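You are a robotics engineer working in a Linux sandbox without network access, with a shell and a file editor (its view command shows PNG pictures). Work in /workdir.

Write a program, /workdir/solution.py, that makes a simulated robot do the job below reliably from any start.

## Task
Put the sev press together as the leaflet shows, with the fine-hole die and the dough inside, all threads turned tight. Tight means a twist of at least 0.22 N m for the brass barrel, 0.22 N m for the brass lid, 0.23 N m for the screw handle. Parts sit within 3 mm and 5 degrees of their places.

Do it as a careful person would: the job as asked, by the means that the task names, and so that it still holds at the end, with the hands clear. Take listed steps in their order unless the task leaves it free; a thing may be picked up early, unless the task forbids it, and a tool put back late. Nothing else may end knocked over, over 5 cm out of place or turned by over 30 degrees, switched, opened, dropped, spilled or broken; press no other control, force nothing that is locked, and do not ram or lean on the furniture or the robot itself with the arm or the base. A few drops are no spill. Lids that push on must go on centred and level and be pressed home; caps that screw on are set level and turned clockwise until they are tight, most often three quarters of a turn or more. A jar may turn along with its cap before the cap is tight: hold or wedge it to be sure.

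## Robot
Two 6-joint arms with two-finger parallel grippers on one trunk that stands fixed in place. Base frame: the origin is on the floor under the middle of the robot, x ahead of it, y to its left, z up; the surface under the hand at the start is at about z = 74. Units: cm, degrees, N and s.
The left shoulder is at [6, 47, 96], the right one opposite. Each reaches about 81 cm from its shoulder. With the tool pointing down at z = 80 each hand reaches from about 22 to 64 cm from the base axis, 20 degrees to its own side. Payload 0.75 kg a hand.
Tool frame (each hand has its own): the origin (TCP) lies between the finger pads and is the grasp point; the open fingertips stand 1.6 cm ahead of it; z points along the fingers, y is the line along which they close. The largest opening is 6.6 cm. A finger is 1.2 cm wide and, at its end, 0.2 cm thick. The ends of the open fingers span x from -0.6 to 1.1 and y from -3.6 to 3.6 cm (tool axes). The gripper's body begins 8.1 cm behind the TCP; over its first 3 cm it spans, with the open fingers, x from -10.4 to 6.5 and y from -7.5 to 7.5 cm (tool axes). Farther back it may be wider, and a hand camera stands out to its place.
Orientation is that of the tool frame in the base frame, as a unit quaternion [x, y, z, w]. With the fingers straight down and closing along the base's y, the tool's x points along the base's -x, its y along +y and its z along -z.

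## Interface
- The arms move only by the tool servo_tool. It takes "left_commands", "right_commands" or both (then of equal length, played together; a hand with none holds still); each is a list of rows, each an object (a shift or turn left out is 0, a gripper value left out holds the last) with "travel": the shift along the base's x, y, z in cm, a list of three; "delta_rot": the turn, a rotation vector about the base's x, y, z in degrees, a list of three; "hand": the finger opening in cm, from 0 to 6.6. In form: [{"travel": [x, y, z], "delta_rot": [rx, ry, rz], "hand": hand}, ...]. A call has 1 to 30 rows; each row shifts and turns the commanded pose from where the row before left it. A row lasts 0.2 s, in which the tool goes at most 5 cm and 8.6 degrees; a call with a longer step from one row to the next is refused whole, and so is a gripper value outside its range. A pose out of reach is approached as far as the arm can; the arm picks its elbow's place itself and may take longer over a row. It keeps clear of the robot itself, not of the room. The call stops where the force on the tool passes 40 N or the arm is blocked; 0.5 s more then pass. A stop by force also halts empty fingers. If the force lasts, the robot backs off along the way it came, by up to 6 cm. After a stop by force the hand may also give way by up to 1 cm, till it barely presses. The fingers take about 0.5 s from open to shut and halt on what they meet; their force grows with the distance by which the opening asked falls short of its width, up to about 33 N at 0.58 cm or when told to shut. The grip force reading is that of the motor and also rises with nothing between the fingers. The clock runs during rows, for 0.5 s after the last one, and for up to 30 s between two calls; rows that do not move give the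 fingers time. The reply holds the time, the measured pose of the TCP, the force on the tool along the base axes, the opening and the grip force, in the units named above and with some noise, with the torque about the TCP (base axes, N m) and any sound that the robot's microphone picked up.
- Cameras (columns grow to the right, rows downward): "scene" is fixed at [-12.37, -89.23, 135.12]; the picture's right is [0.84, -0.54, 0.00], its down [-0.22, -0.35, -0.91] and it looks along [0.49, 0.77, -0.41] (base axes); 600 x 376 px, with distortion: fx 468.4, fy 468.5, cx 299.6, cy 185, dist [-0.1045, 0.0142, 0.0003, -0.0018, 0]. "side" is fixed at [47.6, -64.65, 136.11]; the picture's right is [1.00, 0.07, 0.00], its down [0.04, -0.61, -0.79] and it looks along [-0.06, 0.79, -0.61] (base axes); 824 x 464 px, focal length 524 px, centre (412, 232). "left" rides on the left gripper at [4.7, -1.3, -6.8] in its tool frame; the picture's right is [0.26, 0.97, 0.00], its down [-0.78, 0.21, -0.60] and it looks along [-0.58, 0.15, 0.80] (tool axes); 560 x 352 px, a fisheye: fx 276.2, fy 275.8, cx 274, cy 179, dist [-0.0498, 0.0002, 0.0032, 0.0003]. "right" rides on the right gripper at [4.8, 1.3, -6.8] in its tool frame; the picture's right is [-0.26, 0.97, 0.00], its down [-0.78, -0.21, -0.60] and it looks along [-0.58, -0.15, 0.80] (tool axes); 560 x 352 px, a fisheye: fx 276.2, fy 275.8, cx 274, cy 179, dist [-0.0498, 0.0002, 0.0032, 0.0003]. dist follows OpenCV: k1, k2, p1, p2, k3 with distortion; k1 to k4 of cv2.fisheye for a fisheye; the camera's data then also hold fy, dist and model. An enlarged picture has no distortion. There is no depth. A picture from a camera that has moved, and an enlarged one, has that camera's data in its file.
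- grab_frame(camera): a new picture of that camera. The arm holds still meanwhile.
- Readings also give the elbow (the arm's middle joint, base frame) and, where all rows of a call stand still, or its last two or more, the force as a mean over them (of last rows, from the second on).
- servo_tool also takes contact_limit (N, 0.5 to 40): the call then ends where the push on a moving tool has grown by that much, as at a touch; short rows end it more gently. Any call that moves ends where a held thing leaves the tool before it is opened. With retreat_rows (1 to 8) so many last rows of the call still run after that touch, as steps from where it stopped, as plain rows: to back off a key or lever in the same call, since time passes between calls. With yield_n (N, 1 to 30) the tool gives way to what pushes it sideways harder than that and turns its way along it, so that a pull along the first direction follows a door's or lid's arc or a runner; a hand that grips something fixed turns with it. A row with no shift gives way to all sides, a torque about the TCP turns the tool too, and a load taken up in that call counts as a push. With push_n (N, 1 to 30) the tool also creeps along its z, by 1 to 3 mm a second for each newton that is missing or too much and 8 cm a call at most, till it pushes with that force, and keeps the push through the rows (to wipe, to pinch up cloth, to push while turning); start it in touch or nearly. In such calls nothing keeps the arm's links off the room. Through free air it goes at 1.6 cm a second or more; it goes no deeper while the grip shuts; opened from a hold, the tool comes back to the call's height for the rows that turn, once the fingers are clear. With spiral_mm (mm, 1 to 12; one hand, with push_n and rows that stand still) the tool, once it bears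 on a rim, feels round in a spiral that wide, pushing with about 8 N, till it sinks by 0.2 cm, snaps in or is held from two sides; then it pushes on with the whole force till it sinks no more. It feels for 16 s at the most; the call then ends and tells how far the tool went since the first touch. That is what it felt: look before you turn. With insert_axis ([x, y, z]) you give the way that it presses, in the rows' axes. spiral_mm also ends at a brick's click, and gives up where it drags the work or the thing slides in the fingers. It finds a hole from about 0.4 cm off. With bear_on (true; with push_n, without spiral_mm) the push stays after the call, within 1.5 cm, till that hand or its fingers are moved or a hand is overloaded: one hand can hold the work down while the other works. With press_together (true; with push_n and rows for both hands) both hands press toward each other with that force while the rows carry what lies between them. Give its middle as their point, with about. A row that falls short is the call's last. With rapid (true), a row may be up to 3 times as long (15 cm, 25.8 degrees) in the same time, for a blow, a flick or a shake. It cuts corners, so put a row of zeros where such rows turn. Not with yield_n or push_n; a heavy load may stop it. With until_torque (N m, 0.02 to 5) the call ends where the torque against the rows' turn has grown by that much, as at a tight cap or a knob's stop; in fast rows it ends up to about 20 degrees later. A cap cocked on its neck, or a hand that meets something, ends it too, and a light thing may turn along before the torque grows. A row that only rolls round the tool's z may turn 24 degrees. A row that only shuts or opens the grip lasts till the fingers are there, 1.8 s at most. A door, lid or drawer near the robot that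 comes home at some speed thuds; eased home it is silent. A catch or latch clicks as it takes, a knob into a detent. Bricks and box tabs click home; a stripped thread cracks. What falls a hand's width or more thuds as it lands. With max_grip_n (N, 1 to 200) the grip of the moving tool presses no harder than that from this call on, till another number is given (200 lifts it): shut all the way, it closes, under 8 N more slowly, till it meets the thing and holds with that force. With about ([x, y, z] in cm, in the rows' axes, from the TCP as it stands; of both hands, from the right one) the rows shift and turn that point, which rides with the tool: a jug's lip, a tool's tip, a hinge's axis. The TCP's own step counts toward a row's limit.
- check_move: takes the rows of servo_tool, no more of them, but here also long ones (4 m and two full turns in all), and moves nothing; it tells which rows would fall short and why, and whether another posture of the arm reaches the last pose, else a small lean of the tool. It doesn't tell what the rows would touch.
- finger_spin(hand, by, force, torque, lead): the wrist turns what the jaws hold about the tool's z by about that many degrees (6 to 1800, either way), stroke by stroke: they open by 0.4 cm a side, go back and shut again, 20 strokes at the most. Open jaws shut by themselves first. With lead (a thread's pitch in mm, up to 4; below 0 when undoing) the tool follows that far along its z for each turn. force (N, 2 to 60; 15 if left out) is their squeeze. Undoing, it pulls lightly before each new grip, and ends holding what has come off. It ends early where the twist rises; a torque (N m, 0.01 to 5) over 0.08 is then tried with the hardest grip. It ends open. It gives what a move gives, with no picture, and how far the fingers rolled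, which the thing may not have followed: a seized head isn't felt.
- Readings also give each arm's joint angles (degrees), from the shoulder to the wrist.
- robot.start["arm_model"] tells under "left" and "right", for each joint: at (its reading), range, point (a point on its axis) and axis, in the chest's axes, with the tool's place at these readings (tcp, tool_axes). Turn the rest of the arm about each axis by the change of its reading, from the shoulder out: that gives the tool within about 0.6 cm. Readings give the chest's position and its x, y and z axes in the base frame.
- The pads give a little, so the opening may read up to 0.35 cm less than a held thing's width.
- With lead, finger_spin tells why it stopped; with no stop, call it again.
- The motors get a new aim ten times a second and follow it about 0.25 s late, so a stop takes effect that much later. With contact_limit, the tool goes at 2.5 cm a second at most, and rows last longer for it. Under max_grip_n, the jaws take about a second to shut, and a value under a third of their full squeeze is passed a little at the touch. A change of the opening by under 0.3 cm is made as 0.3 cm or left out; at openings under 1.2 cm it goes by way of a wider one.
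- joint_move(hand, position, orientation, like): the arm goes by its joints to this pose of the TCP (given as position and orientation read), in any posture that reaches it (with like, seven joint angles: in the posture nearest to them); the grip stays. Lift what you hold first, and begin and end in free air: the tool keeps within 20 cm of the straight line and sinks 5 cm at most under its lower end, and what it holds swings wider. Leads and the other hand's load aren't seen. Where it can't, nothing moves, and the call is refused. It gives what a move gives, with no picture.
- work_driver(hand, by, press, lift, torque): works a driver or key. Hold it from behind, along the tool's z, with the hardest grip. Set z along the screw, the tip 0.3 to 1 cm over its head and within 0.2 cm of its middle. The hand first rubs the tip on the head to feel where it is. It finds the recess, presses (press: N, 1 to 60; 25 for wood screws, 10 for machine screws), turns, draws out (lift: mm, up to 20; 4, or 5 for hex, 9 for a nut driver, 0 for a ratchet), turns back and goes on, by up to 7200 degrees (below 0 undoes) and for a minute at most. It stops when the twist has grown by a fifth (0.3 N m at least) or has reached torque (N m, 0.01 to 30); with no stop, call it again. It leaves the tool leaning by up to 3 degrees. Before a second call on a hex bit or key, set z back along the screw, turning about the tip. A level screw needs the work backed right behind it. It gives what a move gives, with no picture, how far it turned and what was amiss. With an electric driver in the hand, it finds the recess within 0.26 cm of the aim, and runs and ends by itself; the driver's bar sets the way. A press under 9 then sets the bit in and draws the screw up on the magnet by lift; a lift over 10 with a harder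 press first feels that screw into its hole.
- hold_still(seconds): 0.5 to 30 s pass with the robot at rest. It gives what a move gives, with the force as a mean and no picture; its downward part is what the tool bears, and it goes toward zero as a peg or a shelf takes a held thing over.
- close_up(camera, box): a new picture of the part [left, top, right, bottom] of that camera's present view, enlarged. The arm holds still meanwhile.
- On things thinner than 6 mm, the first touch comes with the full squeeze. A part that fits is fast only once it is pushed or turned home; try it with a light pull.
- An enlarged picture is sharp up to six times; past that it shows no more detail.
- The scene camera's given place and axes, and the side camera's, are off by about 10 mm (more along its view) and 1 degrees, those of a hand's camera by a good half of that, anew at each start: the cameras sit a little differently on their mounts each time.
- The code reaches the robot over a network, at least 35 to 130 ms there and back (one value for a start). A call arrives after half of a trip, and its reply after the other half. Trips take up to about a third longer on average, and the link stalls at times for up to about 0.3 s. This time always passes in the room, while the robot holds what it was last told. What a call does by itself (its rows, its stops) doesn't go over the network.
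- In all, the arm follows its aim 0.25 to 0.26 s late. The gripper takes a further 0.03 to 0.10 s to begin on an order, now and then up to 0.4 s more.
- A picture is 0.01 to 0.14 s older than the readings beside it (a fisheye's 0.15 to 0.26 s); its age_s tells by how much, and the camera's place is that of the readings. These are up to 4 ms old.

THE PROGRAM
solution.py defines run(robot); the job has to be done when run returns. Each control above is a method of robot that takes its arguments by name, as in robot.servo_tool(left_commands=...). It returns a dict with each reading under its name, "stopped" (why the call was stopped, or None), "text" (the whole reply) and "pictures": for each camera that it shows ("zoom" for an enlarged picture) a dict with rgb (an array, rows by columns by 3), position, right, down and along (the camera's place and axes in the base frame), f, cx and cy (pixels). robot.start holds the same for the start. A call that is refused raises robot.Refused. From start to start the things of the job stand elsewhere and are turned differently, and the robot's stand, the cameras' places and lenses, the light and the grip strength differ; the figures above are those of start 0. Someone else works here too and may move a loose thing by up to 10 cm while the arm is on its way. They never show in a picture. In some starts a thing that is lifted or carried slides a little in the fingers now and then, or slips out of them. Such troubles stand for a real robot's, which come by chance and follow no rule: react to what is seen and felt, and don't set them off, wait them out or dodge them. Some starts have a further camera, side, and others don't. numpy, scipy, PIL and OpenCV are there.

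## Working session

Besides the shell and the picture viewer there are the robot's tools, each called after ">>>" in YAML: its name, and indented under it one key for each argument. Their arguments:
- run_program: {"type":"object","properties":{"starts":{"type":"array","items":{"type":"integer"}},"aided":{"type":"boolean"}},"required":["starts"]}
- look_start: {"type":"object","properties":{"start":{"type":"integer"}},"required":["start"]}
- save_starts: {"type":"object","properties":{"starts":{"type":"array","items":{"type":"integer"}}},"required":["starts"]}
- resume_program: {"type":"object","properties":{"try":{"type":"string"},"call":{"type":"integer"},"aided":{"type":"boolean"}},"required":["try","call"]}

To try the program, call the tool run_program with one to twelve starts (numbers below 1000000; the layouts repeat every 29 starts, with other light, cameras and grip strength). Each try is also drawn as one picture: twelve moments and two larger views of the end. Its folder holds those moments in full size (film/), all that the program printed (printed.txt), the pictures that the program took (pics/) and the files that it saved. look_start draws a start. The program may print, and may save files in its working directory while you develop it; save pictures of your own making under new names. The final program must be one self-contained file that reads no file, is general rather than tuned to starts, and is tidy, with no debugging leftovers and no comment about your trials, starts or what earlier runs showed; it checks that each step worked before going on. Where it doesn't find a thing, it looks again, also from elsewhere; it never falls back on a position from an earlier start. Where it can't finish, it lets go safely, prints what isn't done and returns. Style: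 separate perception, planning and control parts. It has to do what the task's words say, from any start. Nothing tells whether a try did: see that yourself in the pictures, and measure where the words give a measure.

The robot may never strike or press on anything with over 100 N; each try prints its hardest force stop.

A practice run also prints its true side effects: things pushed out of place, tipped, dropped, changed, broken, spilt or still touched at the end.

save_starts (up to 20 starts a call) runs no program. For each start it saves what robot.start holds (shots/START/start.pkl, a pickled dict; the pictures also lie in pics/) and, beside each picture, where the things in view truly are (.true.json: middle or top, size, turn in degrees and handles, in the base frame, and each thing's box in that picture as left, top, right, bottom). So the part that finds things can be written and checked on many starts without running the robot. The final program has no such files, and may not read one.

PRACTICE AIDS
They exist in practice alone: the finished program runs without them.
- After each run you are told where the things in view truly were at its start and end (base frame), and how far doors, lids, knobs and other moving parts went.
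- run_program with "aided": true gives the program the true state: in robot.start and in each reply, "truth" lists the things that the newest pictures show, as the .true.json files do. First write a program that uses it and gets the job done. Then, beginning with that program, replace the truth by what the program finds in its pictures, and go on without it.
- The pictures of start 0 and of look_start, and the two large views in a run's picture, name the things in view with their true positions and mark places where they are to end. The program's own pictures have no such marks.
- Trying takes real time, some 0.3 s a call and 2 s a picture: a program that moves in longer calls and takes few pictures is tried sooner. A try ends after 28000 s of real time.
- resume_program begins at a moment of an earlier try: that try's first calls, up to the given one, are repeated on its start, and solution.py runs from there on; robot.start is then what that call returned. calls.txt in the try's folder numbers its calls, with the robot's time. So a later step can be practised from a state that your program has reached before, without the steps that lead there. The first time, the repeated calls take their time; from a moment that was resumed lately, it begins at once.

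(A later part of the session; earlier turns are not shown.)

```bash
cd /workdir && cat src/e_scene.py src/c_models.py
```

```text
from d_vision import *  # DEV

# ======================================================================================
# Perception, part 2: finding the things, and keeping track of where they are.
# ======================================================================================

CELL = 0.5
FLAT = ('stand', 'die board', 'barrel board')
VIEW_SPREAD = [0.06] * 3 + [0.12] * 3


def square(centre, half):
    """A grid of points on the table."""
    steps = [np.arange(-round(h / CELL), round(h / CELL) + 1) * CELL for h in np.broadcast_to(half, 2)]
    return np.stack(np.meshgrid(*steps, indexing='ij'), -1) + np.asarray(centre)[:2]


class Evidence:
    """How many of the views show each stuff at the points of some levels over the ground."""

    def __init__(self, views, ground, floor, levels):
        self.ground, self.floor, self.levels = ground, floor, levels
        points = np.stack([np.dstack([ground, floor + level]) for level in levels]).astype(np.float32)
        votes = np.zeros((len(STUFFS) + 1,) + points.shape[:-1], np.float32)
        for view in views:
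            rays = points - view.eye.pose[:3, 3]
            distance = np.linalg.norm(rays, axis=-1)
            weight = (30 / np.maximum(distance, 25)) ** 2 * (rays[..., 2] < -0.4 * distance)
            stuff = sample(view.stuffs, view.project(points), cv2.INTER_NEAREST)[..., 0]
            for index in range(1, len(votes)):
                votes[index] += weight * (stuff == index)
        self.seen = votes.sum(0)
        self.share = dict(zip(STUFFS, votes[1:] / (self.seen + 0.1)))

    def match(self, kind, rest):
        """How well the thing, resting so, explains the stuffs if it stands at each point of the ground."""
        reach = np.linalg.norm(carry(rest, kind.shape.corners)[:, :2], axis=1).max()
        ground = square((0, 0), reach + 1)
        tops = np.nan_to_num(kind.shape.heights(rest, ground), nan=-9)
        bottom = np.fmin.reduce(kind.shape.heights(rest, ground, -1))
        stuff = np.array([solid.stuff for solid in kind.shape.solids])[tops.argmax(0)]
        bodies = [ndimage.binary_fill_holes((tops.max(0) > level - 0.35) & (bottom < level + 0.35)) for level in self.levels]
        rings = [ndimage.binary_dilation(body, iterations=3) & ~body for body in bodies]
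        stuff = stuff[tuple(ndimage.distance_transform_edt(tops.max(0) < -8, return_distances=False, return_indices=True))]
        score = np.zeros(self.floor.shape, np.float32)
        for level, (body, ring) in enumerate(zip(bodies, rings)):
            for name in set(stuff[body]):
                kernel = (stuff == name) * (body / np.sum(bodies) - 0.8 * ring / np.sum(rings))
                score += cv2.filter2D(self.share[name][level], -1, kernel.astype(np.float32), borderType=cv2.BORDER_CONSTANT)
        return score

    def candidates(self, kind, count, yaws=None):
        """The likeliest resting poses of a thing, with their scores."""
        found = []
        for rest, period in kind.rests:
            turns = yaws if yaws is not None else np.arange(0, max(period, 1), 12)
            scores = np.array([self.match(kind, upright((0, 0, 0), yaw) @ rest) for yaw in turns])
            best = scores.max(0)
            peaks = np.argwhere((best == ndimage.maximum_filter(best, 9)) & (best > 0.15))
            for i, j in sorted(peaks, key=lambda peak: -best[tuple(peak)])[:count]:
                place = upright((*self.ground[i, j], self.floor[i, j]), turns[scores[:, i, j].argmax()])
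                found.append((float(best[i, j]), place, rest, period))
        return sorted(found, key=lambda one: -one[0])[:count]


def best_views(views, point, count):
    """The views that show the point most closely."""
    near = point + np.array([(0, 0, 0), (2, 0, 0), (-2, 0, 0), (0, 2, 0), (0, -2, 0)])
    worth = [view.shows(view.project(near)).mean() / norm(view.eye.pose[:3, 3] - point) for view in views]
    return [views[i] for i in np.argsort(worth)[::-1][:count] if worth[i] > 1 / 90]


def right_stuff(views, shape, place, in_front):
    """The share of the thing's top that shows in its own stuff."""
    corners = carry(place, shape.corners)
    ground = square(corners.mean(0), np.ptp(corners, axis=0)[:2] / 2).reshape(-1, 2)
    tops = np.nan_to_num(shape.heights(place, ground), nan=0)
    on = tops.max(0) > 0
    points = np.c_[ground, tops.max(0)][on]
    wanted = np.array([STUFFS.index(solid.stuff) + 1 for solid in shape.solids])[tops.argmax(0)[on]]
    right = seen = 0
    for view in views:
        stuff = sample(view.stuffs, view.project(points), cv2.INTER_NEAREST)[:, 0]
        for other, estimate in in_front:
            back = inverse(estimate.pose)
            stuff[other.hides(carry(back, view.eye.pose[:3, 3]), carry(back, points), 1.0)] = 0
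        right, seen = right + (stuff == wanted).sum(), seen + (stuff > 0).sum()
    return right / max(seen, 0.2 * len(points))


def perforation(views, place):
    """How speckled the outer part of a die's floor is against its middle: high for fine holes, low for a star."""
    steps = np.arange(-2.0, 2.01, 0.04)
    grid = np.stack(np.meshgrid(steps, steps), -1)
    radius = np.linalg.norm(grid, axis=-1)
    floor = carry(place, np.dstack([grid, np.full(radius.shape, 0.2)]))
    outer = inner = 1e-9
    for view in views:
        eye, uv = carry(inverse(place), view.eye.pose[:3, 3]), view.project(floor)
        clear = view.shows(uv) & (np.linalg.norm(grid + (eye[:2] - grid) * 1.2 / (eye[2] - 0.2), axis=-1) < 2.1)
        light = np.log(sample(view.rgb, uv).astype(np.float32) + 10)
        blobs = [cv2.GaussianBlur(light, (0, 0), fine) - cv2.GaussianBlur(light, (0, 0), 2.5 * fine) for fine in (2, 6)]
        ring, middle = clear & (radius > 1.1) & (radius < 1.75), clear & (radius < 0.9)
        if ring.sum() > 800 and middle.sum() > 1000:
            outer += np.median(np.linalg.norm(blobs[0], axis=-1)[ring])
            inner += np.linalg.norm(blobs[1], axis=-1)[middle].mean()
    return outer / inner


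class Scene:
    """Where the things are. Parts that sit in the press are kept as poses in the stand's frame."""

    def __init__(self):
        self.things = {}
        self.seated = {}
        self.scores = {}  # DEV

    def place(self, name):
        return self.things['stand'].pose @ self.seated[name] if name in self.seated else self.things[name].pose

    def shapes(self, but=()):
        """The shape and pose of all that is known."""
        return [(KINDS[name].shape, self.place(name)) for name in (*self.things, *self.seated) if name not in but]

    def press(self):
        """The stand and all that sits in it, as one shape."""
        return Shape(*STAND.solids, *(Moved(solid, place) for name, place in self.seated.items() for solid in KINDS[name].shape.solids))

    def near(self, point, but=(), reach=16.0):
        """The things that may hide what is at this point."""
        return [(shape, Estimate(place)) for shape, place in self.shapes((*but, 'leaflet'))
                if norm((place[:3, 3] - point)[:2]) < reach + np.abs(shape.corners[:, :2]).max() - 6]

    def floor(self, ground):
        """The height of the table, or of the flat thing on it."""
        floor = np.full(ground.shape[:-1], TABLE)
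        for name in FLAT:
            if name in self.things:
                floor[np.isfinite(KINDS[name].shape.heights(self.place(name), ground)[0])] = TABLE + 1
        return floor

    def on_table(self, points):
        """Whether these points lie safely on the table, which reaches at least some way past the boards."""
        corners = np.vstack([carry(self.place(name), KINDS[name].shape.corners) for name in FLAT if name in self.things])
        return bool(((points > corners.min(0)[:2] - 5) & (points < corners.max(0)[:2] + 5)).all())

    def refine(self, name, place, views, spread, reach=8.0):
        """Fit a guess at a thing to the views. Gives its estimate and how well that agrees with them."""
        kind = KINDS[name]
        estimate = Estimate(place, spread, kind.middle)
        in_front = self.near(estimate.centre, [name])
        sights = [Sight(view, kind.shape, estimate, in_front) for view in views]
        if not sights:
            return estimate, 0.0
        fit(sights, reach)
        return estimate, agreement(sights) * min(1.0, right_stuff(views, kind.shape, estimate.pose, in_front) / 0.7)

    def calibrate(self, views, around):
        """Learn the arms' errors from views of the stand, then find the boards and refine on all three."""
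        seen = []
        for view in views:
            ground = square(around, 20)
            found = Evidence([view], ground, np.full(ground.shape[:2], TABLE), (0.9,)).candidates(KINDS['stand'], 1)
            if found and found[0][0] > 0.35:
                place, eye = found[0][1], view.eye.pose
                view.eye = Estimate(eye, [1.5] * 3 + [3.5] * 3, carry(inverse(eye), place[:3, 3]))
                sight = Sight(view, STAND, Estimate(place))
                fit([sight], 16)
                if agreement([sight]) > 0.5:
                    seen.append((view, place))
        if any(sum(view.calibration is calibration for view, _ in seen) < 3 for calibration in {v.calibration for v in views}):
            return False
        stand = self.things['stand'] = Estimate(seen[0][1], [5, 5, 0.02, 0.02, 0.02, 10])
        for view, place in seen:
            half_turn = upright((0, 0, 0), 180 * (place[:3, 0] @ stand.pose[:3, 0] < 0))
            view.eye = Estimate(stand.pose @ half_turn @ inverse(place) @ view.eye.pose, VIEW_SPREAD)
        fit([Sight(view, STAND, stand) for view, _ in seen], 3, calibrate=True)
        for view in views:
            view.eye = Estimate(view.calibration.camera(view.reading), VIEW_SPREAD)
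        self.find_furniture(views)
        in_front = [(KINDS[name].shape, self.things[name]) for name in FLAT if name in self.things]
        fit([Sight(view, shape, estimate, in_front) for view in views for shape, estimate in in_front], 8, calibrate=True)
        for view in views:
            view.eye = Estimate(view.eye.pose)
        return True

    def find_furniture(self, views):
        stand = self.place('stand')[:3, 3]
        for name, offset, levels in (('die board', (0, 25, 0), (0.9,)), ('barrel board', (0, -25, 0), (0.9,)),
                                     ('leaflet', (20, 0, 0), (1, 3, 6, 9))):
            ground = square(stand + offset, (32, 36))
            evidence = Evidence(views, ground, np.full(ground.shape[:2], TABLE), levels)
            best = 0.3
            for _, place, rest, _ in evidence.candidates(KINDS[name], 3, np.arange(-110, -69, 4)):
                if norm((place[:3, 3] - stand - offset)[:2]) < 16:
                    estimate, score = self.refine(name, place @ rest, views, [3, 3, 0.02, 0.02, 0.02, 5], 16)
                    if score > best:
                        best, self.things[name] = score, estimate

    def find(self, names, views, centre, half):
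        """Search the views for these loose things. Those that are found are noted; gives their names."""
        for name in names:
            self.things.pop(name, None)
        ground = square(centre, half)
        evidence = Evidence(views, ground, self.floor(ground), (0.4, 1.2, 2.2, 3.4, 5.0))
        guesses = []
        for name in names:
            for _, place, rest, period in evidence.candidates(KINDS[name], 6):
                near = best_views(views, place[:3, 3] + 1.5 * Z, 6)
                for flip in (0, 180) if name == 'barrel' and period else (0,):
                    guess = place @ upright((0, 0, 0), flip) @ rest
                    estimate, score = self.refine(name, guess, near, [0.7, 0.7, 0.5, 8, 8, 8], 10)
                    guesses.append((score, name, estimate, near))
        dies = []
        for score, name, estimate, near in sorted(guesses, key=lambda guess: -guess[0]):
            if name in self.things or score < 0.15 or self._overlaps(name, estimate.pose, dies):
                continue
            spread = [1, 1, 0.7, 12, 12, 15]
            estimate, score = self.polish(name, estimate.pose, near, spread, 12, flips=name == 'barrel')
            if score < 0.38:
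                continue
            if KINDS[name] is KINDS['die']:
                dies.append(estimate.pose)
                name = 'die' if perforation(near, estimate.pose) > 0.24 else 'star die'
                if name in self.things or name in self.seated:
                    continue
            self.things[name] = self.settled(name, estimate, near)
            self.scores[name] = score  # DEV
        return [name for name in names if name in self.things]

    def _overlaps(self, name, place, others):
        middle = carry(place, KINDS[name].middle)
        known = [carry(self.place(n), KINDS[n].middle) for n in self.things if n not in (*FLAT, 'leaflet')]
        return any(norm((middle - point)[:2]) < 3.0 for point in known + [other[:3, 3] for other in others])

    def polish(self, name, place, views, spread, tries, flips=False):
        """Refine from several guesses, since the edges of shiny brass have many false fits."""
        chance = np.random.default_rng(0)
        best, top = self.refine(name, place, views, spread)
        for attempt in range(tries):
            nudge = chance.normal(size=6) * spread * 0.6
            guess = shifted(turned(best.pose, nudge[3:], best.centre), nudge[:3])
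            if flips and attempt % 3 == 2:
                guess = turned(best.pose, 180 * Z + nudge[3:] / 3, best.centre)
            estimate, score = self.refine(name, guess, views, spread)
            if score > top:
                best, top = estimate, score
        return best, top

    def settled(self, name, estimate, views):
        """A thing that stands about upright on level ground stands quite upright on it."""
        place, shape = estimate.pose, KINDS[name].shape
        ground = square(place[:3, 3], 9)
        under = np.fmin.reduce(shape.heights(upright(place[:3, 3] * [1, 1, 0], bearing(place[:3, 0])), ground, -1)) < 0.1
        floor = self.floor(ground)[under]
        level = np.median(floor)
        if angle(place[:3, 2], Z) > 9 or np.mean(floor == level) < 0.9 or floor.max() > level or abs(place[2, 3] - level) > 0.5:
            return estimate
        guess = upright((*place[:2, 3], level), bearing(place[:3, 0]))
        return self.refine(name, guess, views, [0.3, 0.3, 0.05, 0.1, 0.1, 3], 4)[0]

    def check(self, name, view):
        """Bring a loose thing's place up to date from a close view. Tells whether it is still about there."""
        guess = self.place(name)
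        estimate, score = self.polish(name, guess, [view], [0.4, 0.4, 0.2, 5, 5, 5], 6)
        self.scores[name] = score  # DEV
        if score < 0.38:
            return False
        self.things[name] = self.settled(name, estimate, [view])
        return True

    def sight_press(self, view, held=None, reach=6.0):
        """Bring the stand's place up to date from a view. Tells whether the press is seen where it should be."""
        stand = Estimate(self.place('stand'), [0.3, 0.3, 0.08, 0.15, 0.15, 1.5], 8 * Z)
        stand.guess = upright((*stand.pose[:2, 3], TABLE), bearing(stand.pose[:3, 0]))
        sight = Sight(view, self.press(), stand, [held] if held else [])
        fit([sight], reach)
        self.scores['stand'] = agreement([sight])  # DEV
        if agreement([sight]) < 0.33:
            return False
        self.things['stand'] = stand
        return True

    def find_press(self, views):
        """Find the stand again, whether or not it has been moved. Tells whether it was found."""
        before, press = self.place('stand'), self.press()
        ground = square(before[:3, 3], 22)
        found = Evidence(views, ground, np.full(ground.shape[:2], TABLE), (0.9,)).candidates(KINDS['stand'], 3)
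        best, top = None, 0.4
        for guess in [before] + [place for _, place, _, _ in found]:
            stand = Estimate(guess @ upright((0, 0, 0), 180 * (guess[:3, 0] @ before[:3, 0] < 0)), [1.5, 1.5, 0.08, 0.15, 0.15, 8])
            sights = [Sight(view, press, stand) for view in views]
            fit(sights, 16)
            if agreement(sights) > top:
                best, top = stand, agreement(sights)
        if best:
            self.things['stand'] = best
        return bool(best)

    def sight_seated(self, name, view):
        """Where a part that was left in the press stands, in the stand's frame; None if it isn't seen there."""
        self.sight_press(view)
        yaws = range(0, 180, 10) if name == 'handle' else (0,)
        fixed, plain = max((self.refine(name, self.place(name) @ upright((0, 0, 0), yaw), [view], [0.05] * 3 + [0.3, 0.3, len(yaws) / 3])
                            for yaw in yaws), key=lambda one: one[1])
        free, score = self.polish(name, fixed.pose, [view], [0.4, 0.4, 0.5, 5, 5, 2], 16)
        self.scores[name] = (round(plain, 2), round(score, 2))  # DEV
        if score < 0.3:
            return None
        return inverse(self.place('stand')) @ (fixed if plain > score - 0.03 else free).pose

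    def dough_inside(self, view):
        """Whether the barrel's mouth shows dough at the height where its top should be."""
        grid = square((0, 0), 1.5).reshape(-1, 2)
        top = carry(self.place('dough'), np.c_[grid, np.full(len(grid), 5.6)])
        back = inverse(self.place('barrel'))
        top = top[~BARREL.hides(carry(back, view.eye.pose[:3, 3]), carry(back, top))]
        stuff = sample(view.stuffs, view.project(top), cv2.INTER_NEAREST)
        self.scores['dough'] = (len(top), int((stuff == STUFFS.index('dough') + 1).sum()), int((stuff > 0).sum()))  # DEV
        return (stuff == STUFFS.index('dough') + 1).sum() > max(3, 0.4 * (stuff > 0).sum())

    def sight_held(self, name, view, in_hand, pinch):
        """Where a held part sits in the hand, or None if that can't be seen.
        Between the pads it can slide, swing about their line, and spin about its own axis."""
        kind, tool, chance = KINDS[name], view.tool, np.random.default_rng(0)

        def attempt(guess, scatter, reach):
            spin = np.r_[0, 0, 0, guess[:3, 2]]
            spread = np.diag(np.square([0.25, 0.08, 0.25, 1.5, 5, 1.5])) + 6 ** 2 * np.outer(spin, spin)
            held = Estimate(tool @ guess, spread, carry(inverse(guess), pinch), tool[:3, :3])
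            held.step(scatter * chance.multivariate_normal(np.zeros(6), held.covariance))
            sight = Sight(view, kind.shape, held)
            fit([sight], reach)
            return agreement([sight]) - 0.004 * held.offset @ held.weight @ held.offset, inverse(tool) @ held.pose

        found = [attempt(in_hand, min(count, 1), (8, 16)[count % 2]) for count in range(24)]
        if max(score for score, _ in found) < 0.42:
            swung = [attempt(turned(in_hand, swing * Y, pinch), 2, 16) for swing in np.linspace(-100, 100, 100)]
            _, rough = max(swung + found, key=lambda one: one[0])
            found += [(score - 0.06, place) for score, place in (attempt(rough, 1, 12) for _ in range(12))]
        score, place = max(found, key=lambda one: one[0])
        self.scores['held'] = score  # DEV
        return place if score > 0.22 else None
from b_kinematics import *  # DEV

# ======================================================================================
# The things of the job. Each has its origin in the middle of its foot and z upward.
# ======================================================================================

TABLE = 74.0
PIN_X = 7.75
BAR_Z = 6.9
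SOCKET = pose((0, -9.5, 0))


def _post(x):
    return Moved(Lathe([(0.88, 1.0), (0.88, 4.45), (0.37, 4.45), (0.37, 6.1), (0.2, 6.4), (0, 6.4)], [1], 'grey'), pose(x * X))


def _hole(x):
    return Moved(Lathe([(0.43, 1.0), (0.44, 1.0)], [0]), pose(x * X))


STAND = Shape(Block((-9.45, -6.2, 0.05), (9.45, 6.2, 0.95), 'red'),
              Lathe([(4.35, 1.0), (4.35, 1.4), (4.1, 1.4), (4.1, 1.0)], [1], 'grey'),
              _post(-PIN_X), _post(PIN_X))
DISH = Shape(Lathe([(0, 0), (4.0, 0), (4.0, 0.7), (5.52, 1.17), (5.9, 2.7), (5.7, 2.7), (5.35, 1.25), (4.05, 0.85),
                    (3.9, 0.2), (0, 0.2)], [3, 4, 5, 7], 'grey'))
YOKE = Shape(Lathe([(2.0, 0), (3.6, 0), (3.6, 1.2), (2.72, 1.2), (2.72, 2.4), (2.53, 2.4), (2.53, 1.85), (2.0, 1.85),
                    (2.0, 0)], [0, 1, 2, 3, 4, 7]),
             Block((3.4, -1.07, 0), (8.95, 1.07, 1.0)), Block((-8.95, -1.07, 0), (-3.4, 1.07, 1.0)),
             _hole(-PIN_X), _hole(PIN_X))
DIE = Shape(Lathe([(0, 0), (2.48, 0), (2.48, 1.4), (2.3, 1.35), (2.3, 0.2), (0, 0.2)], [1, 2, 3]))
BARREL = Shape(Lathe([(2.9, 0), (3.17, 0), (3.17, 1.2), (2.74, 1.2), (2.74, 8.6), (2.56, 8.6), (2.56, 1.2), (2.85, 1.0),
                      (2.9, 0)], [0, 1, 2, 3, 4, 5]))
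DOUGH = Shape(Lathe([(0, 0), (1.5, 0), (1.92, 0.18), (2.1, 0.6), (2.1, 5.0), (1.92, 5.42), (1.5, 5.6), (0, 5.6)], [],
                    'dough'))
PISTON = Shape(Lathe([(0, 0), (2.48, 0), (2.48, 0.8), (0.69, 0.8), (0.69, 3.15), (0.5, 3.35), (0, 3.35)], [1, 2, 3, 5]))
LID = Shape(Lathe([(2.85, 0), (3.17, 0), (3.17, 1.35), (1.47, 1.35), (1.47, 4.0), (0.69, 4.0), (0.5, 3.8), (0.5, 1.0),
                   (2.85, 1.0), (2.85, 0)], [1, 2, 3, 4, 6]))
HANDLE = Shape(Lathe([(0, 0), (0.3, 0), (0.45, 0.2), (0.45, 6.0)], [1], 'grey'),
               Lathe([(0, 6.0), (1.2, 6.0), (1.2, 7.58), (1.0, 7.8), (0, 7.8)], [1, 2, 3]),
               Moved(Lathe([(0, -5), (0.46, -5), (0.65, -4.77), (0.65, 4.77), (0.46, 5), (0, 5)], [1, 4], 'brown'),
                     pose(BAR_Z * Z, turn(90 * Y))))
DIE_BOARD = Shape(Block((-11, -15, 0), (11, 15, 1), 'wood'))
BARREL_BOARD = Shape(Block((-9.5, -13, 0), (9.5, 13, 1), 'wood'),
                     Moved(Lathe([(1.4, 1.0), (1.4, 4.2), (0.7, 4.2), (0.55, 4.0), (0.55, 1.0)], [1, 3], 'wood'), SOCKET))
LEAFLET = Shape(Block((-21, 0, 0), (21, 0.3, 30), 'grey'))
PLATFORM = Shape(Block((0, -70, TABLE), (16.5, 70, 86), 'grey'))   # the robot's own, with the room that it keeps

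STANDING = np.eye(4)


def _lying(height, middle, slope=0.0):
    """A thing on its side, with its axis along x and the point `middle` of that axis at this height."""
    return pose(height * Z, turn((90 + slope) * Y) @ turn(90 * Z)) @ pose(-middle * Z)


class Kind:
    """A sort of thing: its shape, the height of its middle, and the ways in which it comes to rest.
    A rest is a pose over a point of the table and the angle after which it looks the same (0: round)."""

    def __init__(self, shape, middle, rests):
        self.shape, self.middle, self.rests = shape, middle * Z, rests


KINDS = {
    'stand': Kind(STAND, 0.5, [(STANDING, 180)]),
    'die board': Kind(DIE_BOARD, 0.5, [(STANDING, 180)]),
    'barrel board': Kind(BARREL_BOARD, 0.5, [(STANDING, 360)]),
    'leaflet': Kind(LEAFLET, 0, [(pose(0.35 * Z, turn(-30 * X)), 360)]),
    'dish': Kind(DISH, 1.4, [(STANDING, 0)]),
    'yoke': Kind(YOKE, 1.0, [(STANDING, 180)]),
    'die': Kind(DIE, 0.7, [(STANDING, 0)]),
    'barrel': Kind(BARREL, 4.3, [(STANDING, 0), (_lying(3.0, 4.3, 3.3), 360)]),
    'dough': Kind(DOUGH, 2.8, [(STANDING, 0), (_lying(2.1, 2.8), 180)]),
    'piston': Kind(PISTON, 1.0, [(STANDING, 0)]),
    'lid': Kind(LID, 1.5, [(STANDING, 0)]),
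    'handle': Kind(HANDLE, 5.5, [(_lying(1.05, 5.5, -7), 360)]),
}
KINDS['star die'] = KINDS['die']


def finger_section(z):
    """A finger's span along the tool's x, and its thickness, at this z of the tool."""
    return [np.interp(z, (-7, -3.5, 0, 1.6), ends) for ends in ((-2.9, -2.6, -0.85, -0.4), (2.9, 2.7, 1.3, 0.9), (2.8, 2.5, 0.75, 0.25))]
```

```bash
cd /workdir && cat src/d_vision.py src/b_kinematics.py; cat dev/devjob.py dev/devkit.py dev/offv.py dev/sl.py
```

```text
from c_models import *  # DEV

# ======================================================================================
# Perception, part 1: pictures, and fitting the things' edges to them.
# ======================================================================================

EDGE_SLACK = 2.5

# Each stuff's hues, as a line in (log red/green, log green/blue) from the table's hue, and their scatter.
HUES = {'table': ((-0.03, 0.0), (0.0, 0.02), 0.035), 'grey': ((0.07, -0.04), (0.17, 0.03), 0.035),
        'wood': ((0.22, 0.21), (0.35, 0.39), 0.04), 'dough': ((0.1, 0.33), (0.26, 0.54), 0.04),
        'brass': ((0.27, 0.7), (0.55, 2.2), 0.075), 'red': ((0.45, 0.02), (1.1, 0.1), 0.06),
        'brown': ((0.5, 0.27), (0.75, 0.45), 0.055)}
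STUFFS = list(HUES)


def camera_pose(picture):
    axes = np.array([picture['right'], picture['down'], picture['along']]).T
    return pose(picture['position'], Rotation.from_matrix(axes).as_matrix())


def sample(image, uv, how=cv2.INTER_LINEAR):
    """The image's values at pixel positions of any array shape; the last axis holds the channels."""
    flat = uv.reshape(-1, 2).astype(np.float32)
    count = len(flat)
    if not count:
        return np.zeros(uv.shape[:-1] + (image.shape[2] if image.ndim == 3 else 1,), np.float32)
    flat = np.vstack([flat, np.zeros((-count % 1024, 2), np.float32)]).reshape(-1, 1024, 2)
    values = cv2.remap(image, flat, None, how)
    return values.reshape(flat.shape[0] * 1024, -1)[:count].reshape(*uv.shape[:-1], -1)


class Estimate:
    """A pose with its uncertainty: shifts of its pivot and turns about that, in base axes."""

    def __init__(self, guess, spread=None, pivot=(0, 0, 0), axes=None):
        self.pose, self.guess, self.pivot = guess.copy(), guess.copy(), np.array(pivot, float)
        self.weight = self.covariance = None
        if spread is not None:
            spread = np.asarray(spread, float)
            self.covariance = np.diag(spread ** 2) if spread.ndim == 1 else spread
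            if axes is not None:
                frame = np.kron(np.eye(2), axes)
                self.covariance = frame @ self.covariance @ frame.T
            self.weight = np.linalg.inv(self.covariance)

    @property
    def centre(self):
        return carry(self.pose, self.pivot)

    @property
    def offset(self):
        return np.r_[self.centre - carry(self.guess, self.pivot), turn_vector(self.pose[:3, :3] @ self.guess[:3, :3].T)]

    def step(self, change):
        self.pose = shifted(turned(self.pose, change[3:], self.centre), change[:3])


class Calibration:
    """What an arm's readings miss: an offset of each joint, and of the hand camera on its mount."""

    def __init__(self, chain, mount):
        self.chain, self.mount = chain, mount
        self.offset = np.zeros(12)
        self.weight = np.diag(1 / np.array([1.2, 0.6, 0.7, 2.5, 2.5, 2.5, 0.5, 0.5, 0.9, 0.4, 0.4, 0.3]) ** 2)
        self.covariance = np.linalg.inv(self.weight)

    def step(self, change):
        self.offset = self.offset + change

    def camera(self, reading):
        return self.chain.forward(reading + self.offset[:6]) @ self.mount @ pose(self.offset[6:9], turn(self.offset[9:]))

    def gradient(self, reading):
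        """The camera's shift and turn per unit of each offset."""
        camera = self.camera(reading)
        return np.c_[self.chain.jacobian(reading + self.offset[:6], camera[:3, 3]), np.kron(np.eye(2), camera[:3, :3])]


class View:
    """A hand camera's picture with its fisheye lens. eye is the estimate of where the camera truly was."""

    def __init__(self, picture, calibration, reading, opening=6.6):
        self.rgb = np.asarray(picture['rgb'])
        self.height, self.width = self.rgb.shape[:2]
        self.calibration, self.reading = calibration, reading
        self.eye = Estimate(calibration.camera(reading))
        self.focal = np.array([picture['f'], picture['fy']], float)
        self.middle = np.array([picture['cx'], picture['cy']], float)
        self.dist = np.asarray(picture['dist'], float)
        self.usable, self.lit = self._masks(opening)
        self._slopes = {}

    def _masks(self, opening):
        """Where the picture is clear of the hand's own fingers and of the lens's rim; and where it is not dark."""
        fingers = np.zeros(self.rgb.shape[:2], np.uint8)
        sections = [(z, *finger_section(z)) for z in np.linspace(1.6, -6.4, 11)]
        for side, pair in itertools.product((-1, 1), zip(sections, sections[1:])):
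            corners = [(x, side * (opening / 2 + y), z) for z, left, right, thick in pair for x in (left, right) for y in (0.2, thick)]
            outline = self.pixels(carry(inverse(self.eye.pose) @ self.tool, corners))
            cv2.fillConvexPoly(fingers, cv2.convexHull(outline.astype(np.int32)), 1)
        smooth = cv2.GaussianBlur(self.rgb, (0, 0), 1.5).astype(int)
        dark = (smooth.max(2) < 85 + 80 * fingers) & (smooth.max(2) - smooth.min(2) < 18 + 6 * fingers)
        dark = cv2.morphologyEx(dark.astype(np.uint8), cv2.MORPH_OPEN, np.ones((7, 7), np.uint8))
        rows, columns = np.indices(fingers.shape)
        rim = np.hypot(columns - self.middle[0], rows - self.middle[1]) > 0.95 * self.focal[0]
        blind = dark * (cv2.dilate(fingers, np.ones((31, 31), np.uint8)) | rim)
        return [np.pad(1 - cv2.dilate(mask, np.ones((9, 9), np.uint8))[2:-2, 2:-2], 2) for mask in (blind, dark)]

    def stuffs(self):
        """For each pixel, 1 + the index of the stuff that it shows; 0 where it is dark or a finger is in the way."""
        light = np.log(cv2.GaussianBlur(self.rgb, (0, 0), 0.8).astype(np.float32) + 6)
        hue = light[..., :2] - light[..., 1:]
        table, some = np.array([-0.05, 0.05]), hue[::4, ::4][self.lit[::4, ::4] > 0]
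        for width in (0.06, 0.05, 0.04, 0.03):
            weight = np.exp(-0.5 * ((some - table) ** 2).sum(1) / width ** 2) * (some[:, 0] < 0.02)
            table = (weight @ some + 20 * table) / (weight.sum() + 20)
        misses = []
        for start, end, scatter in HUES.values():
            along, off = np.subtract(end, start, dtype=np.float32), hue - (table + start).astype(np.float32)
            share = np.clip(off @ along / (along @ along), 0, 1)
            misses.append(np.linalg.norm(off - share[..., None] * along, axis=-1) / scatter)
        return (np.argmin(misses, 0) + 1).astype(np.uint8) * self.lit

    @property
    def tool(self):
        return self.calibration.chain.forward(self.reading + self.calibration.offset[:6])

    def pixels(self, points):
        """Where points of the camera's frame show."""
        x, y, z = points[..., 0], points[..., 1], points[..., 2]
        r = np.hypot(x, y) + 1e-9
        a = np.minimum(np.arctan2(r, z), 1.5)
        k, s = self.dist, a * a
        scale = a * (1 + s * (k[0] + s * (k[1] + s * (k[2] + s * k[3])))) / r
        return np.stack([x * scale, y * scale], -1) * self.focal + self.middle

    def project(self, points):
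        """Where points of the base frame show."""
        return self.pixels(carry(inverse(self.eye.pose), points))

    def shows(self, uv):
        return sample(self.usable, np.clip(uv, -9, 9999))[..., 0] > 0

    def slope(self, uv, normals, blur):
        """The change of colour per pixel across the normals."""
        if blur not in self._slopes:
            smooth = cv2.GaussianBlur(np.sqrt(self.rgb.astype(np.float32)), (0, 0), blur)
            self._slopes[blur] = [cv2.Sobel(smooth, cv2.CV_32F, *order, scale=blur / 8) for order in ((1, 0), (0, 1))]
        du, dv = self._slopes[blur]
        return np.linalg.norm(sample(du, uv) * normals[..., :1] + sample(dv, uv) * normals[..., 1:], axis=-1)


class Sight:
    """One thing in one view; in_front lists the (shape, estimate) pairs that may hide it."""

    def __init__(self, view, shape, estimate, in_front=()):
        self.view, self.shape, self.estimate, self.in_front = view, shape, estimate, in_front
        self.points = np.zeros((0, 3))
        self.agreement = 0.0

    def trace(self, spacing=4.0):
        """Choose points on the edges that should show, about so many pixels apart."""
        view, place = self.view, self.estimate.pose
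        eye = view.eye.pose[:3, 3]
        step = float(np.clip(spacing * norm(self.estimate.centre - eye) / view.focal[0], 0.1, 1.0))
        points, tangents = self.shape.edges(carry(inverse(place), eye), step)
        world = carry(place, points)
        uv = view.project(world)
        keep = view.shows(uv)
        for shape, other in self.in_front:
            if other is not self.estimate and keep.any():
                back = inverse(other.pose)
                keep[keep] = ~shape.hides(carry(back, eye), carry(back, world[keep]))
        self.points, self.uv = points[keep], uv[keep]
        along = unit(view.project(carry(place, self.points + 0.01 * tangents[keep])) - self.uv)
        self.normals = np.c_[-along[:, 1], along[:, 0]]

    def search(self, reach):
        """Find the picture's strongest edges within reach of each point, across its own edge."""
        self.trace()
        blur = 0.8 if reach < 10 else 1.5
        offsets = np.arange(-reach, reach + 0.1, 0.5 if reach < 10 else 1.0)
        uv = self.uv[:, None] + offsets[:, None] * self.normals[:, None]
        slope = self.view.slope(uv, self.normals[:, None], blur)
        before, here, after = slope[:, :-2], slope[:, 1:-1], slope[:, 2:]
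        peaks = np.where((here > before) & (here >= after) & self.view.shows(uv[:, 1:-1]), here, 0)
        where = offsets[1:-1] + 0.5 * (offsets[1] - offsets[0]) * (after - before) / np.maximum(2 * here - before - after, 1e-6)
        best = np.argsort(-peaks, axis=1)[:, :5]
        strength = np.take_along_axis(peaks, best, 1) ** 2
        self.strength = strength / (strength + 0.25 ** 2)
        self.found = np.where(strength > 0, np.take_along_axis(where, best, 1), 0)

    def pull(self, blur):
        """For each point: its miss in pixels, its weight, and the miss's gradient in the base frame."""
        view = self.view
        world = carry(self.estimate.pose, self.points)
        local = carry(inverse(view.eye.pose), world)
        uv = view.pixels(local)
        gradient = np.stack([((view.pixels(local + 0.01 * e) - uv) * self.normals).sum(1) for e in np.eye(3)], 1) * 100
        misses = self.found - ((uv - self.uv) * self.normals).sum(1, keepdims=True)
        chance = self.strength * np.exp(-0.5 * (misses / blur) ** 2)
        total = chance.sum(1)
        self.agreement = float(chance.max(1).mean()) if len(total) else 0.0
        miss = (chance * misses).sum(1) / np.maximum(total, 1e-9)
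        return world, miss, total / (total + 0.15), gradient @ view.eye.pose[:3, :3].T


def fit(sights, reach=8.0, calibrate=False):
    """Move the uncertain estimates of things and cameras till the things' edges lie on the pictures' edges.
    With calibrate, each camera is tied to its arm's calibration, which is fitted as well."""
    views = list(dict.fromkeys(sight.view for sight in sights))
    free = [sight.estimate for sight in sights] + [view.eye for view in views]
    free += [view.calibration for view in views if calibrate]
    spans, size = {}, 0
    for estimate in free:
        if estimate.weight is not None and estimate not in spans:
            spans[estimate] = np.arange(size, size + len(estimate.weight))
            size += len(estimate.weight)
    ties = {view.eye: view for view in views if calibrate}
    for stage in [reach / 2 ** i for i in range(4) if reach / 2 ** i > 4] + [4.0, 3.0]:
        for sight in sights:
            sight.search(stage)
        for blur in np.geomspace(stage / 2, max(stage / 5, 0.8), 5):
            matrix, vector = np.zeros((size, size)), np.zeros(size)
            for estimate, span in spans.items():
                rows = np.eye(len(span))
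                if estimate in ties:
                    calibration, reading = ties[estimate].calibration, ties[estimate].reading
                    estimate.guess = calibration.camera(reading)
                    rows, span = np.c_[rows, -calibration.gradient(reading)], np.r_[span, spans[calibration]]
                matrix[np.ix_(span, span)] += rows.T @ estimate.weight @ rows
                vector[span] -= rows.T @ estimate.weight @ estimate.offset
            for sight in sights:
                world, miss, weight, gradient = sight.pull(blur)
                moved = [(e, sign) for e, sign in ((sight.estimate, 1), (sight.view.eye, -1)) if e in spans]
                if moved:
                    rows = np.hstack([sign * np.c_[gradient, np.radians(np.cross(world - e.centre, gradient))]
                                      for e, sign in moved])
                    span = np.concatenate([spans[e] for e, _ in moved])
                    weight = weight / (EDGE_SLACK * blur) ** 2
                    matrix[np.ix_(span, span)] += rows.T @ (rows * weight[:, None])
                    vector[span] += rows.T @ (miss * weight)
            change = np.linalg.solve(matrix, vector)
            for estimate, span in spans.items():
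                estimate.step(change[span])
    covariance = np.linalg.inv(matrix)
    for estimate, span in spans.items():
        estimate.covariance = covariance[np.ix_(span, span)]


def agreement(sights):
    """The share of the sights' edge points that lie on an edge of their picture."""
    counts = np.array([len(sight.points) for sight in sights])
    return float(counts @ [sight.agreement for sight in sights] / max(counts.sum(), 30))
from a_geometry import *  # DEV

# ======================================================================================
# Kinematics of one arm. Joint angles and poses may come as whole arrays of them.
# ======================================================================================

JOINTS = [0, 1, 3, 4, 5, 6]


def _about(axis, degrees):
    """Rotation matrices about the y (1) or z (2) axis."""
    c, s = np.cos(np.radians(degrees)), np.sin(np.radians(degrees))
    i, j = (axis + 1) % 3, (axis + 2) % 3
    result = np.zeros(np.shape(degrees) + (3, 3))
    result[..., axis, axis], result[..., i, i], result[..., j, j] = 1, c, c
    result[..., j, i], result[..., i, j] = s, -s
    return result


class Chain:
    """An arm that stands straight up at zero: a swivel, two hinges and a ball wrist."""

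    def __init__(self, start, side):
        model = start['arm_model'][side]
        points = np.array(model['point'])[JOINTS]
        self.low, self.high = (np.array(model['range'])[JOINTS] + [5, -5]).T
        self.sense = np.sign(model['axis'][0][2])
        self.shoulder = np.array(start['chest position']) + points[1]
        at = np.array(model['at'])[JOINTS]
        self.upper = (points[2] - points[1]) @ _about(2, self.sense * at[0]) @ _about(1, at[1]) * [1, 0, 1]
        self.fore = norm(points[4] - points[2])
        self.hand = norm(model['tcp'] - points[4])
        self.straight = math.degrees(math.atan2(self.upper[0], self.upper[2]))

    def links(self, q):
        """The tool's pose, and a point and the axis of each joint."""
        q = np.asarray(q, float)
        swivel = _about(2, self.sense * q[..., 0])
        upper = swivel @ _about(1, q[..., 1])
        fore = upper @ _about(1, q[..., 2])
        fork = fore @ _about(2, self.sense * q[..., 3])
        axes = fork @ _about(1, q[..., 4]) @ _about(2, self.sense * q[..., 5])
        elbow = self.shoulder + upper @ self.upper
        wrist = elbow + self.fore * fore[..., 2]
        tool = np.zeros(q.shape[:-1] + (4, 4))
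        tool[..., :3, :3], tool[..., :3, 3], tool[..., 3, 3] = axes, wrist + self.hand * axes[..., 2], 1
        shoulder = np.broadcast_to(self.shoulder, elbow.shape)
        return (tool, np.stack([shoulder, shoulder, elbow, wrist, wrist, wrist], -2),
                np.stack([self.sense * swivel[..., 2], swivel[..., 1], swivel[..., 1], self.sense * fore[..., 2],
                          fork[..., 1], self.sense * axes[..., 2]], -2))

    def forward(self, q):
        return self.links(q)[0]

    def jacobian(self, q, point):
        """The shift (cm) of a point that rides on the tool, and its turn (degrees), per degree of each joint."""
        _, points, axes = self.links(q)
        return np.vstack([np.radians(np.cross(axes, point - points)).T, axes.T])

    def solve(self, tool):
        """The joint angles with the elbow up and the wrist bent downward; NaN where the arm is too short."""
        wrist = tool[..., :3, 3] - self.hand * tool[..., :3, 2] - self.shoulder
        swivel = np.degrees(np.arctan2(wrist[..., 1], wrist[..., 0]))
        out, up, upper = np.hypot(wrist[..., 0], wrist[..., 1]), wrist[..., 2], norm(self.upper)
        cosine = (out ** 2 + up ** 2 - upper ** 2 - self.fore ** 2) / (2 * upper * self.fore)
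        bend = np.arccos(np.where(np.abs(cosine) <= 1, cosine, np.nan))
        lean = np.degrees(np.arctan2(out, up) - np.arctan2(self.fore * np.sin(bend), upper + self.fore * np.cos(bend)))
        fore = _about(2, swivel) @ _about(1, lean + np.degrees(bend))
        rest = np.swapaxes(fore, -1, -2) @ tool[..., :3, :3]
        fork = np.degrees(np.arctan2(rest[..., 1, 2], rest[..., 0, 2]))
        pitch = np.degrees(np.arctan2(np.hypot(rest[..., 0, 2], rest[..., 1, 2]), rest[..., 2, 2]))
        roll = np.degrees(np.arctan2(rest[..., 2, 1], -rest[..., 2, 0]))
        return np.stack([self.sense * swivel, lean - self.straight, np.degrees(bend) + self.straight,
                         self.sense * fork, pitch, self.sense * roll], -1)

    def margin(self, q):
        """How far the joints are from their ends, from a straight elbow and from a straight wrist."""
        low = np.array([self.low[0], self.low[1], self.straight + 10, self.low[3], 10, self.low[5]])
        return np.nan_to_num(np.minimum(q - low, self.high - q).min(-1), nan=-99.0)
"""dev harness round the Job: truth notes, checkpoints"""
from devkit import *
from h_task import *
from common import overlay
from PIL import Image
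import glob,os
N={'stand':'press stand','die board':'die board','barrel board':'barrel board','dish':'catch dish','yoke':'brass yoke','die':'fine-hole die','barrel':'brass barrel','dough':'dough roll','piston':'brass piston','lid':'brass lid','handle':'screw handle','star die':'star die'}
def fmt(v): return f'{v:.2f}' if isinstance(v,(float,np.floating)) else str(v)
def attach(job,robot,pics=True):
    for a in job.arms.values(): a.robot=robot
    def rel(name):
        t,S=robot.T.get(N[name]),robot.T.get('press stand')
        if not t or not S: return None
        return np.array(t['centre'])-[*S['centre'][:2],74],t
    def note(tag,name=None,grasp=None,view=None,**k):
        views=k.pop('views',None)
        if views:
            pickle.dump(([(v.calibration is job.arms['left'].calibration,v.reading,v.rgb,v.focal,v.middle,v.dist) for v in views],{h:a.calibration for h,a in job.arms.items()},job.scene,dict(robot.T)),open(f'views{robot._n:04d}.pkl','wb'))
        sc=job.scene; o=f'{robot._n} {tag} '+' '.join(f'{a}={fmt(b)}' for a,b in k.items())
        name=name or (grasp.name if grasp else None)
        if name:
            p=grasp.pose if grasp else sc.place(name); r=rel(name); H=np.ptp(KINDS[name].shape.corners[:,2])
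            mine=carry(p,H/2*Z)-sc.place('stand')[:3,3]; o+=f' {name} at {mine} tilt {angle(p[:3,2],Z):.1f}'
            if r and view is not None:
                o+=f" | err {mine-r[0]} truetilt {r[1]['tilt']}"
                if name in('yoke','handle'): o+=f" yawerr {wrap(bearing(p[:3,0])-bearing(sc.place('stand')[:3,0])-r[1]['yaw']+robot.T['press stand']['yaw'],180):.1f}"
            if grasp and tag=='held':
                d=grasp.place@grasp.hold.tool; o+=f' inhand {carry(d,grasp.hold.pinch)-grasp.hold.pinch} {turn_vector(d)}'
            if view is not None and pics and tag not in('held','screwed'):
                S=[Sight(view,KINDS[name].shape,Estimate(p))]
                if tag!='check' and 'stand' in sc.things: S.append(Sight(view,sc.press(),Estimate(sc.place('stand')),[(KINDS[name].shape,Estimate(p))]))
                Image.fromarray(overlay(view,S,2)).save(f'ov{robot._n:04d}_{tag}_{name}.jpg',quality=90)
        print(o,file=robot.log,flush=True)
    job.note=note; job.rel=rel
def save(job,robot,tag):
    keep=(job.note,job.rel); job.note=job.rel=None
    for a in job.arms.values(): a.robot=None
    pickle.dump((job,robot._n,robot.T),open(f'ck_{tag}.pkl','wb')); print('CK',tag,'call',robot._n,'t',robot.now,file=robot.log,flush=True)
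    for a in job.arms.values(): a.robot=robot
    job.note,job.rel=keep
def load(robot,run,tag):
    job,n,T=pickle.load(open(f'/workdir/runs/{run}/ck_{tag}.pkl','rb')); robot._n=n; T.update(robot.T); robot.T.update(T); attach(job,robot)
    for a in job.arms.values():
        a._note_drift(); a.short=False
    return job
def true_rel(job,robot,arm,name):
    arm.look(); r=job.rel(name); print('   TRUE',name,r[0],'tilt',r[1]['tilt'],'yaw',r[1]['yaw'],'z',r[1]['foot_top_z'],'stand',robot.T['press stand']['centre'],robot.T['press stand']['yaw'],flush=True)

def found_report(job,robot):
    sc=job.scene; out=[]
    for n in (*PARTS,'star die','die board','barrel board','leaflet'):
        if n not in sc.things: out.append(f'{n}:MISSING'); continue
        if n not in PARTS or N[n] not in robot.T: continue
        p=sc.place(n); r,t=job.rel(n); e=carry(p,np.ptp(KINDS[n].shape.corners[:,2])/2*Z)-sc.place('stand')[:3,3]-r
        out.append(f"{n[:3]}:{sc.scores[n]:.2f}/{norm(e):.1f}/{angle(p[:3,2],Z)-t['tilt']:.0f}")
    print('FOUND',*out,file=robot.log,flush=True)
def full(robot,resume=None,total=4000,upto=None):
    """the whole job with checkpoints and a short summary"""
    import builtins,traceback,h_task
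    robot=Spy(robot,total=total,calls=5000)
    def pr(*a,**k): builtins.print(robot._n,*a,flush=True); builtins.print(robot._n,'PRINT',*a,file=robot.log,flush=True)
    h_task.print=pr
    job=load(robot,*resume) if resume else Job(robot); attach(job,robot)
    cls=type(job); inst,surv=cls.install,cls.survey
    def install(self,name):
        if name in self.done: return
        save(self,robot,name)
        if name==upto: raise GiveUp('upto')
        inst(self,name)
    def survey(self):
        if 'stand' not in self.scene.things: surv(self); found_report(self,robot)
    cls.install,cls.survey=install,survey
    if resume:
        sr=cls.search; cls.search=lambda self,name: None if name in self.done else sr(self,name)
    try: job.run()
    except Exception: traceback.print_exc(file=sys.stdout)
import sys,pickle,time
sys.path.insert(0,'/workdir/src'); sys.path.insert(0,'/workdir/dev')
from watchdog import Guard
import numpy as np
np.set_printoptions(precision=2,suppress=True,linewidth=170)
class Spy(Guard):
    """Guard + prints odd reply text + keeps the truth."""
    def __init__(s,robot,**k):
        Guard.__init__(s,robot,**k); s.T={}; s._note(robot.start); s.now=0; s.log=open('log.txt','w')
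    def _note(s,r):
        for t in r.get('truth',[]) or []: s.T[t['name']]=t
        s.now=r.get('time',getattr(s,'__dict__').get('now',0))
    def __getattr__(s,k):
        f=Guard.__getattr__(s,k)
        if k in('start','Refused'): return f
        def g(**a):
            r=f(**a); s._note(r)
            if k not in('grab_frame','close_up'):
                ls=[l for l in r['text'].split('\n') if l and not l.startswith(('time','left_','right_','chest')) and 'joints allow' not in l]
                if ls: print('   TEXT',s._n,ls,file=s.log,flush=True)
            return r
        return g
from common import *
from devjob import *
def ck(run,tag):
    return pickle.load(open(f'/workdir/runs/{run}/ck_{tag}.pkl','rb'))[0]
def view(job,f,opening=6.6):
    h=f[:-4].split('_')[-1]; p=loadpic(f); c=job.arms[h].calibration; q=c.chain.solve(camera_pose(p)@inverse(c.mount))
    v=View(p,c,q,opening); v.side=h; v.file=f; return v
def views(job,run,opening={}):
    fs=sorted(glob.glob(f'/workdir/runs/{run}/pics/*.png'),key=lambda f:int(os.path.basename(f).split('_')[0]))
    return [view(job,f,opening.get(f[:-4].split('_')[-1],6.6)) for f in fs if f[:-4].split('_')[-1] in job.arms]
def at(job,run,call,opening=6.6):
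    """the view taken in this call"""
    L=[l.split() for l in open(f'/workdir/runs/{run}/calls.txt')]
    k=sum(1 for l in L if l and l[0].isdigit() and int(l[0])<=call and 'grab_frame' in l)
    fs=sorted(glob.glob(f'/workdir/runs/{run}/pics/*.png'),key=lambda f:int(os.path.basename(f).split('_')[0]))
    fs=[f for f in fs if int(os.path.basename(f).split('_')[0])>0]
    return view(job,fs[k-1],opening)
COL=np.array([(0,0,0),(90,160,140),(200,200,200),(200,150,90),(255,255,150),(255,180,0),(255,0,0),(120,50,0)],np.uint8)
"""compact log view: sl.py run part"""
import sys,re
run,part=sys.argv[1:3]; on=False; line=''
for l in open(f'/workdir/runs/{run}/log.txt'):
    l=l.rstrip(); w=l.split()
    if w[0]=='CK': on=w[1]==part or part=='all'; on and print('\n'+l,end=''); continue
    if not on: continue
    g=lambda k:(re.search(k+r'=(\[[^\]]*\]|\([^)]*\)|\S+)',l) or [0,''])[1]
    e=re.search(r'err \[([^\]]*)\] truetilt (\d+)',l); sq=lambda s:re.sub(r'\s+',' ',s).strip()
    t=re.search(r' tilt ([\d.]+)',l)
    E=f' e[{sq(e[1])}] t{float(t[1]):.0f}/{e[2]}' if e else ''
    if w[0]=='TEXT':
        if 'out of reach' in l: print(' !reach',end='')
        elif 'torque' not in l: print(' !'+l[10:70],end='')
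    elif w[1]=='stroke': print(f"\n{w[0]} S {g('side')[0]}{g('tilt')} {g('arc')}:",end='')
    elif w[1]=='screwed': print(f" ({g('score')} dz{e[1].split()[2] if e else ''})",end='')
    elif w[1]=='twist': print(f" {float(g('went')):.0f}{'*'*(g('stop')=='True')}",end='')
    elif w[1]=='gripped': print(f" g{g('opening')}",end='')
    elif w[1] in('at','lined'): pass
    elif w[1] in('lowered','wiggled','put'): print(f" {w[1][:3]}{g('height')}",end='')
    elif w[1] in('check','held','press'): print(f" {w[0] if w[1]!='press' else ''}{w[1][0]}{g('score')}{E if w[1]!='held' or 'inh' in sys.argv else ''}",end='')
    elif w[1]=='inspect': print(f"\n{w[0]} insp {g('score')} off{sq(g('off'))} lean{g('lean')}{E}",end='')
    else: print('\n'+l[:110],end='')
print()
```

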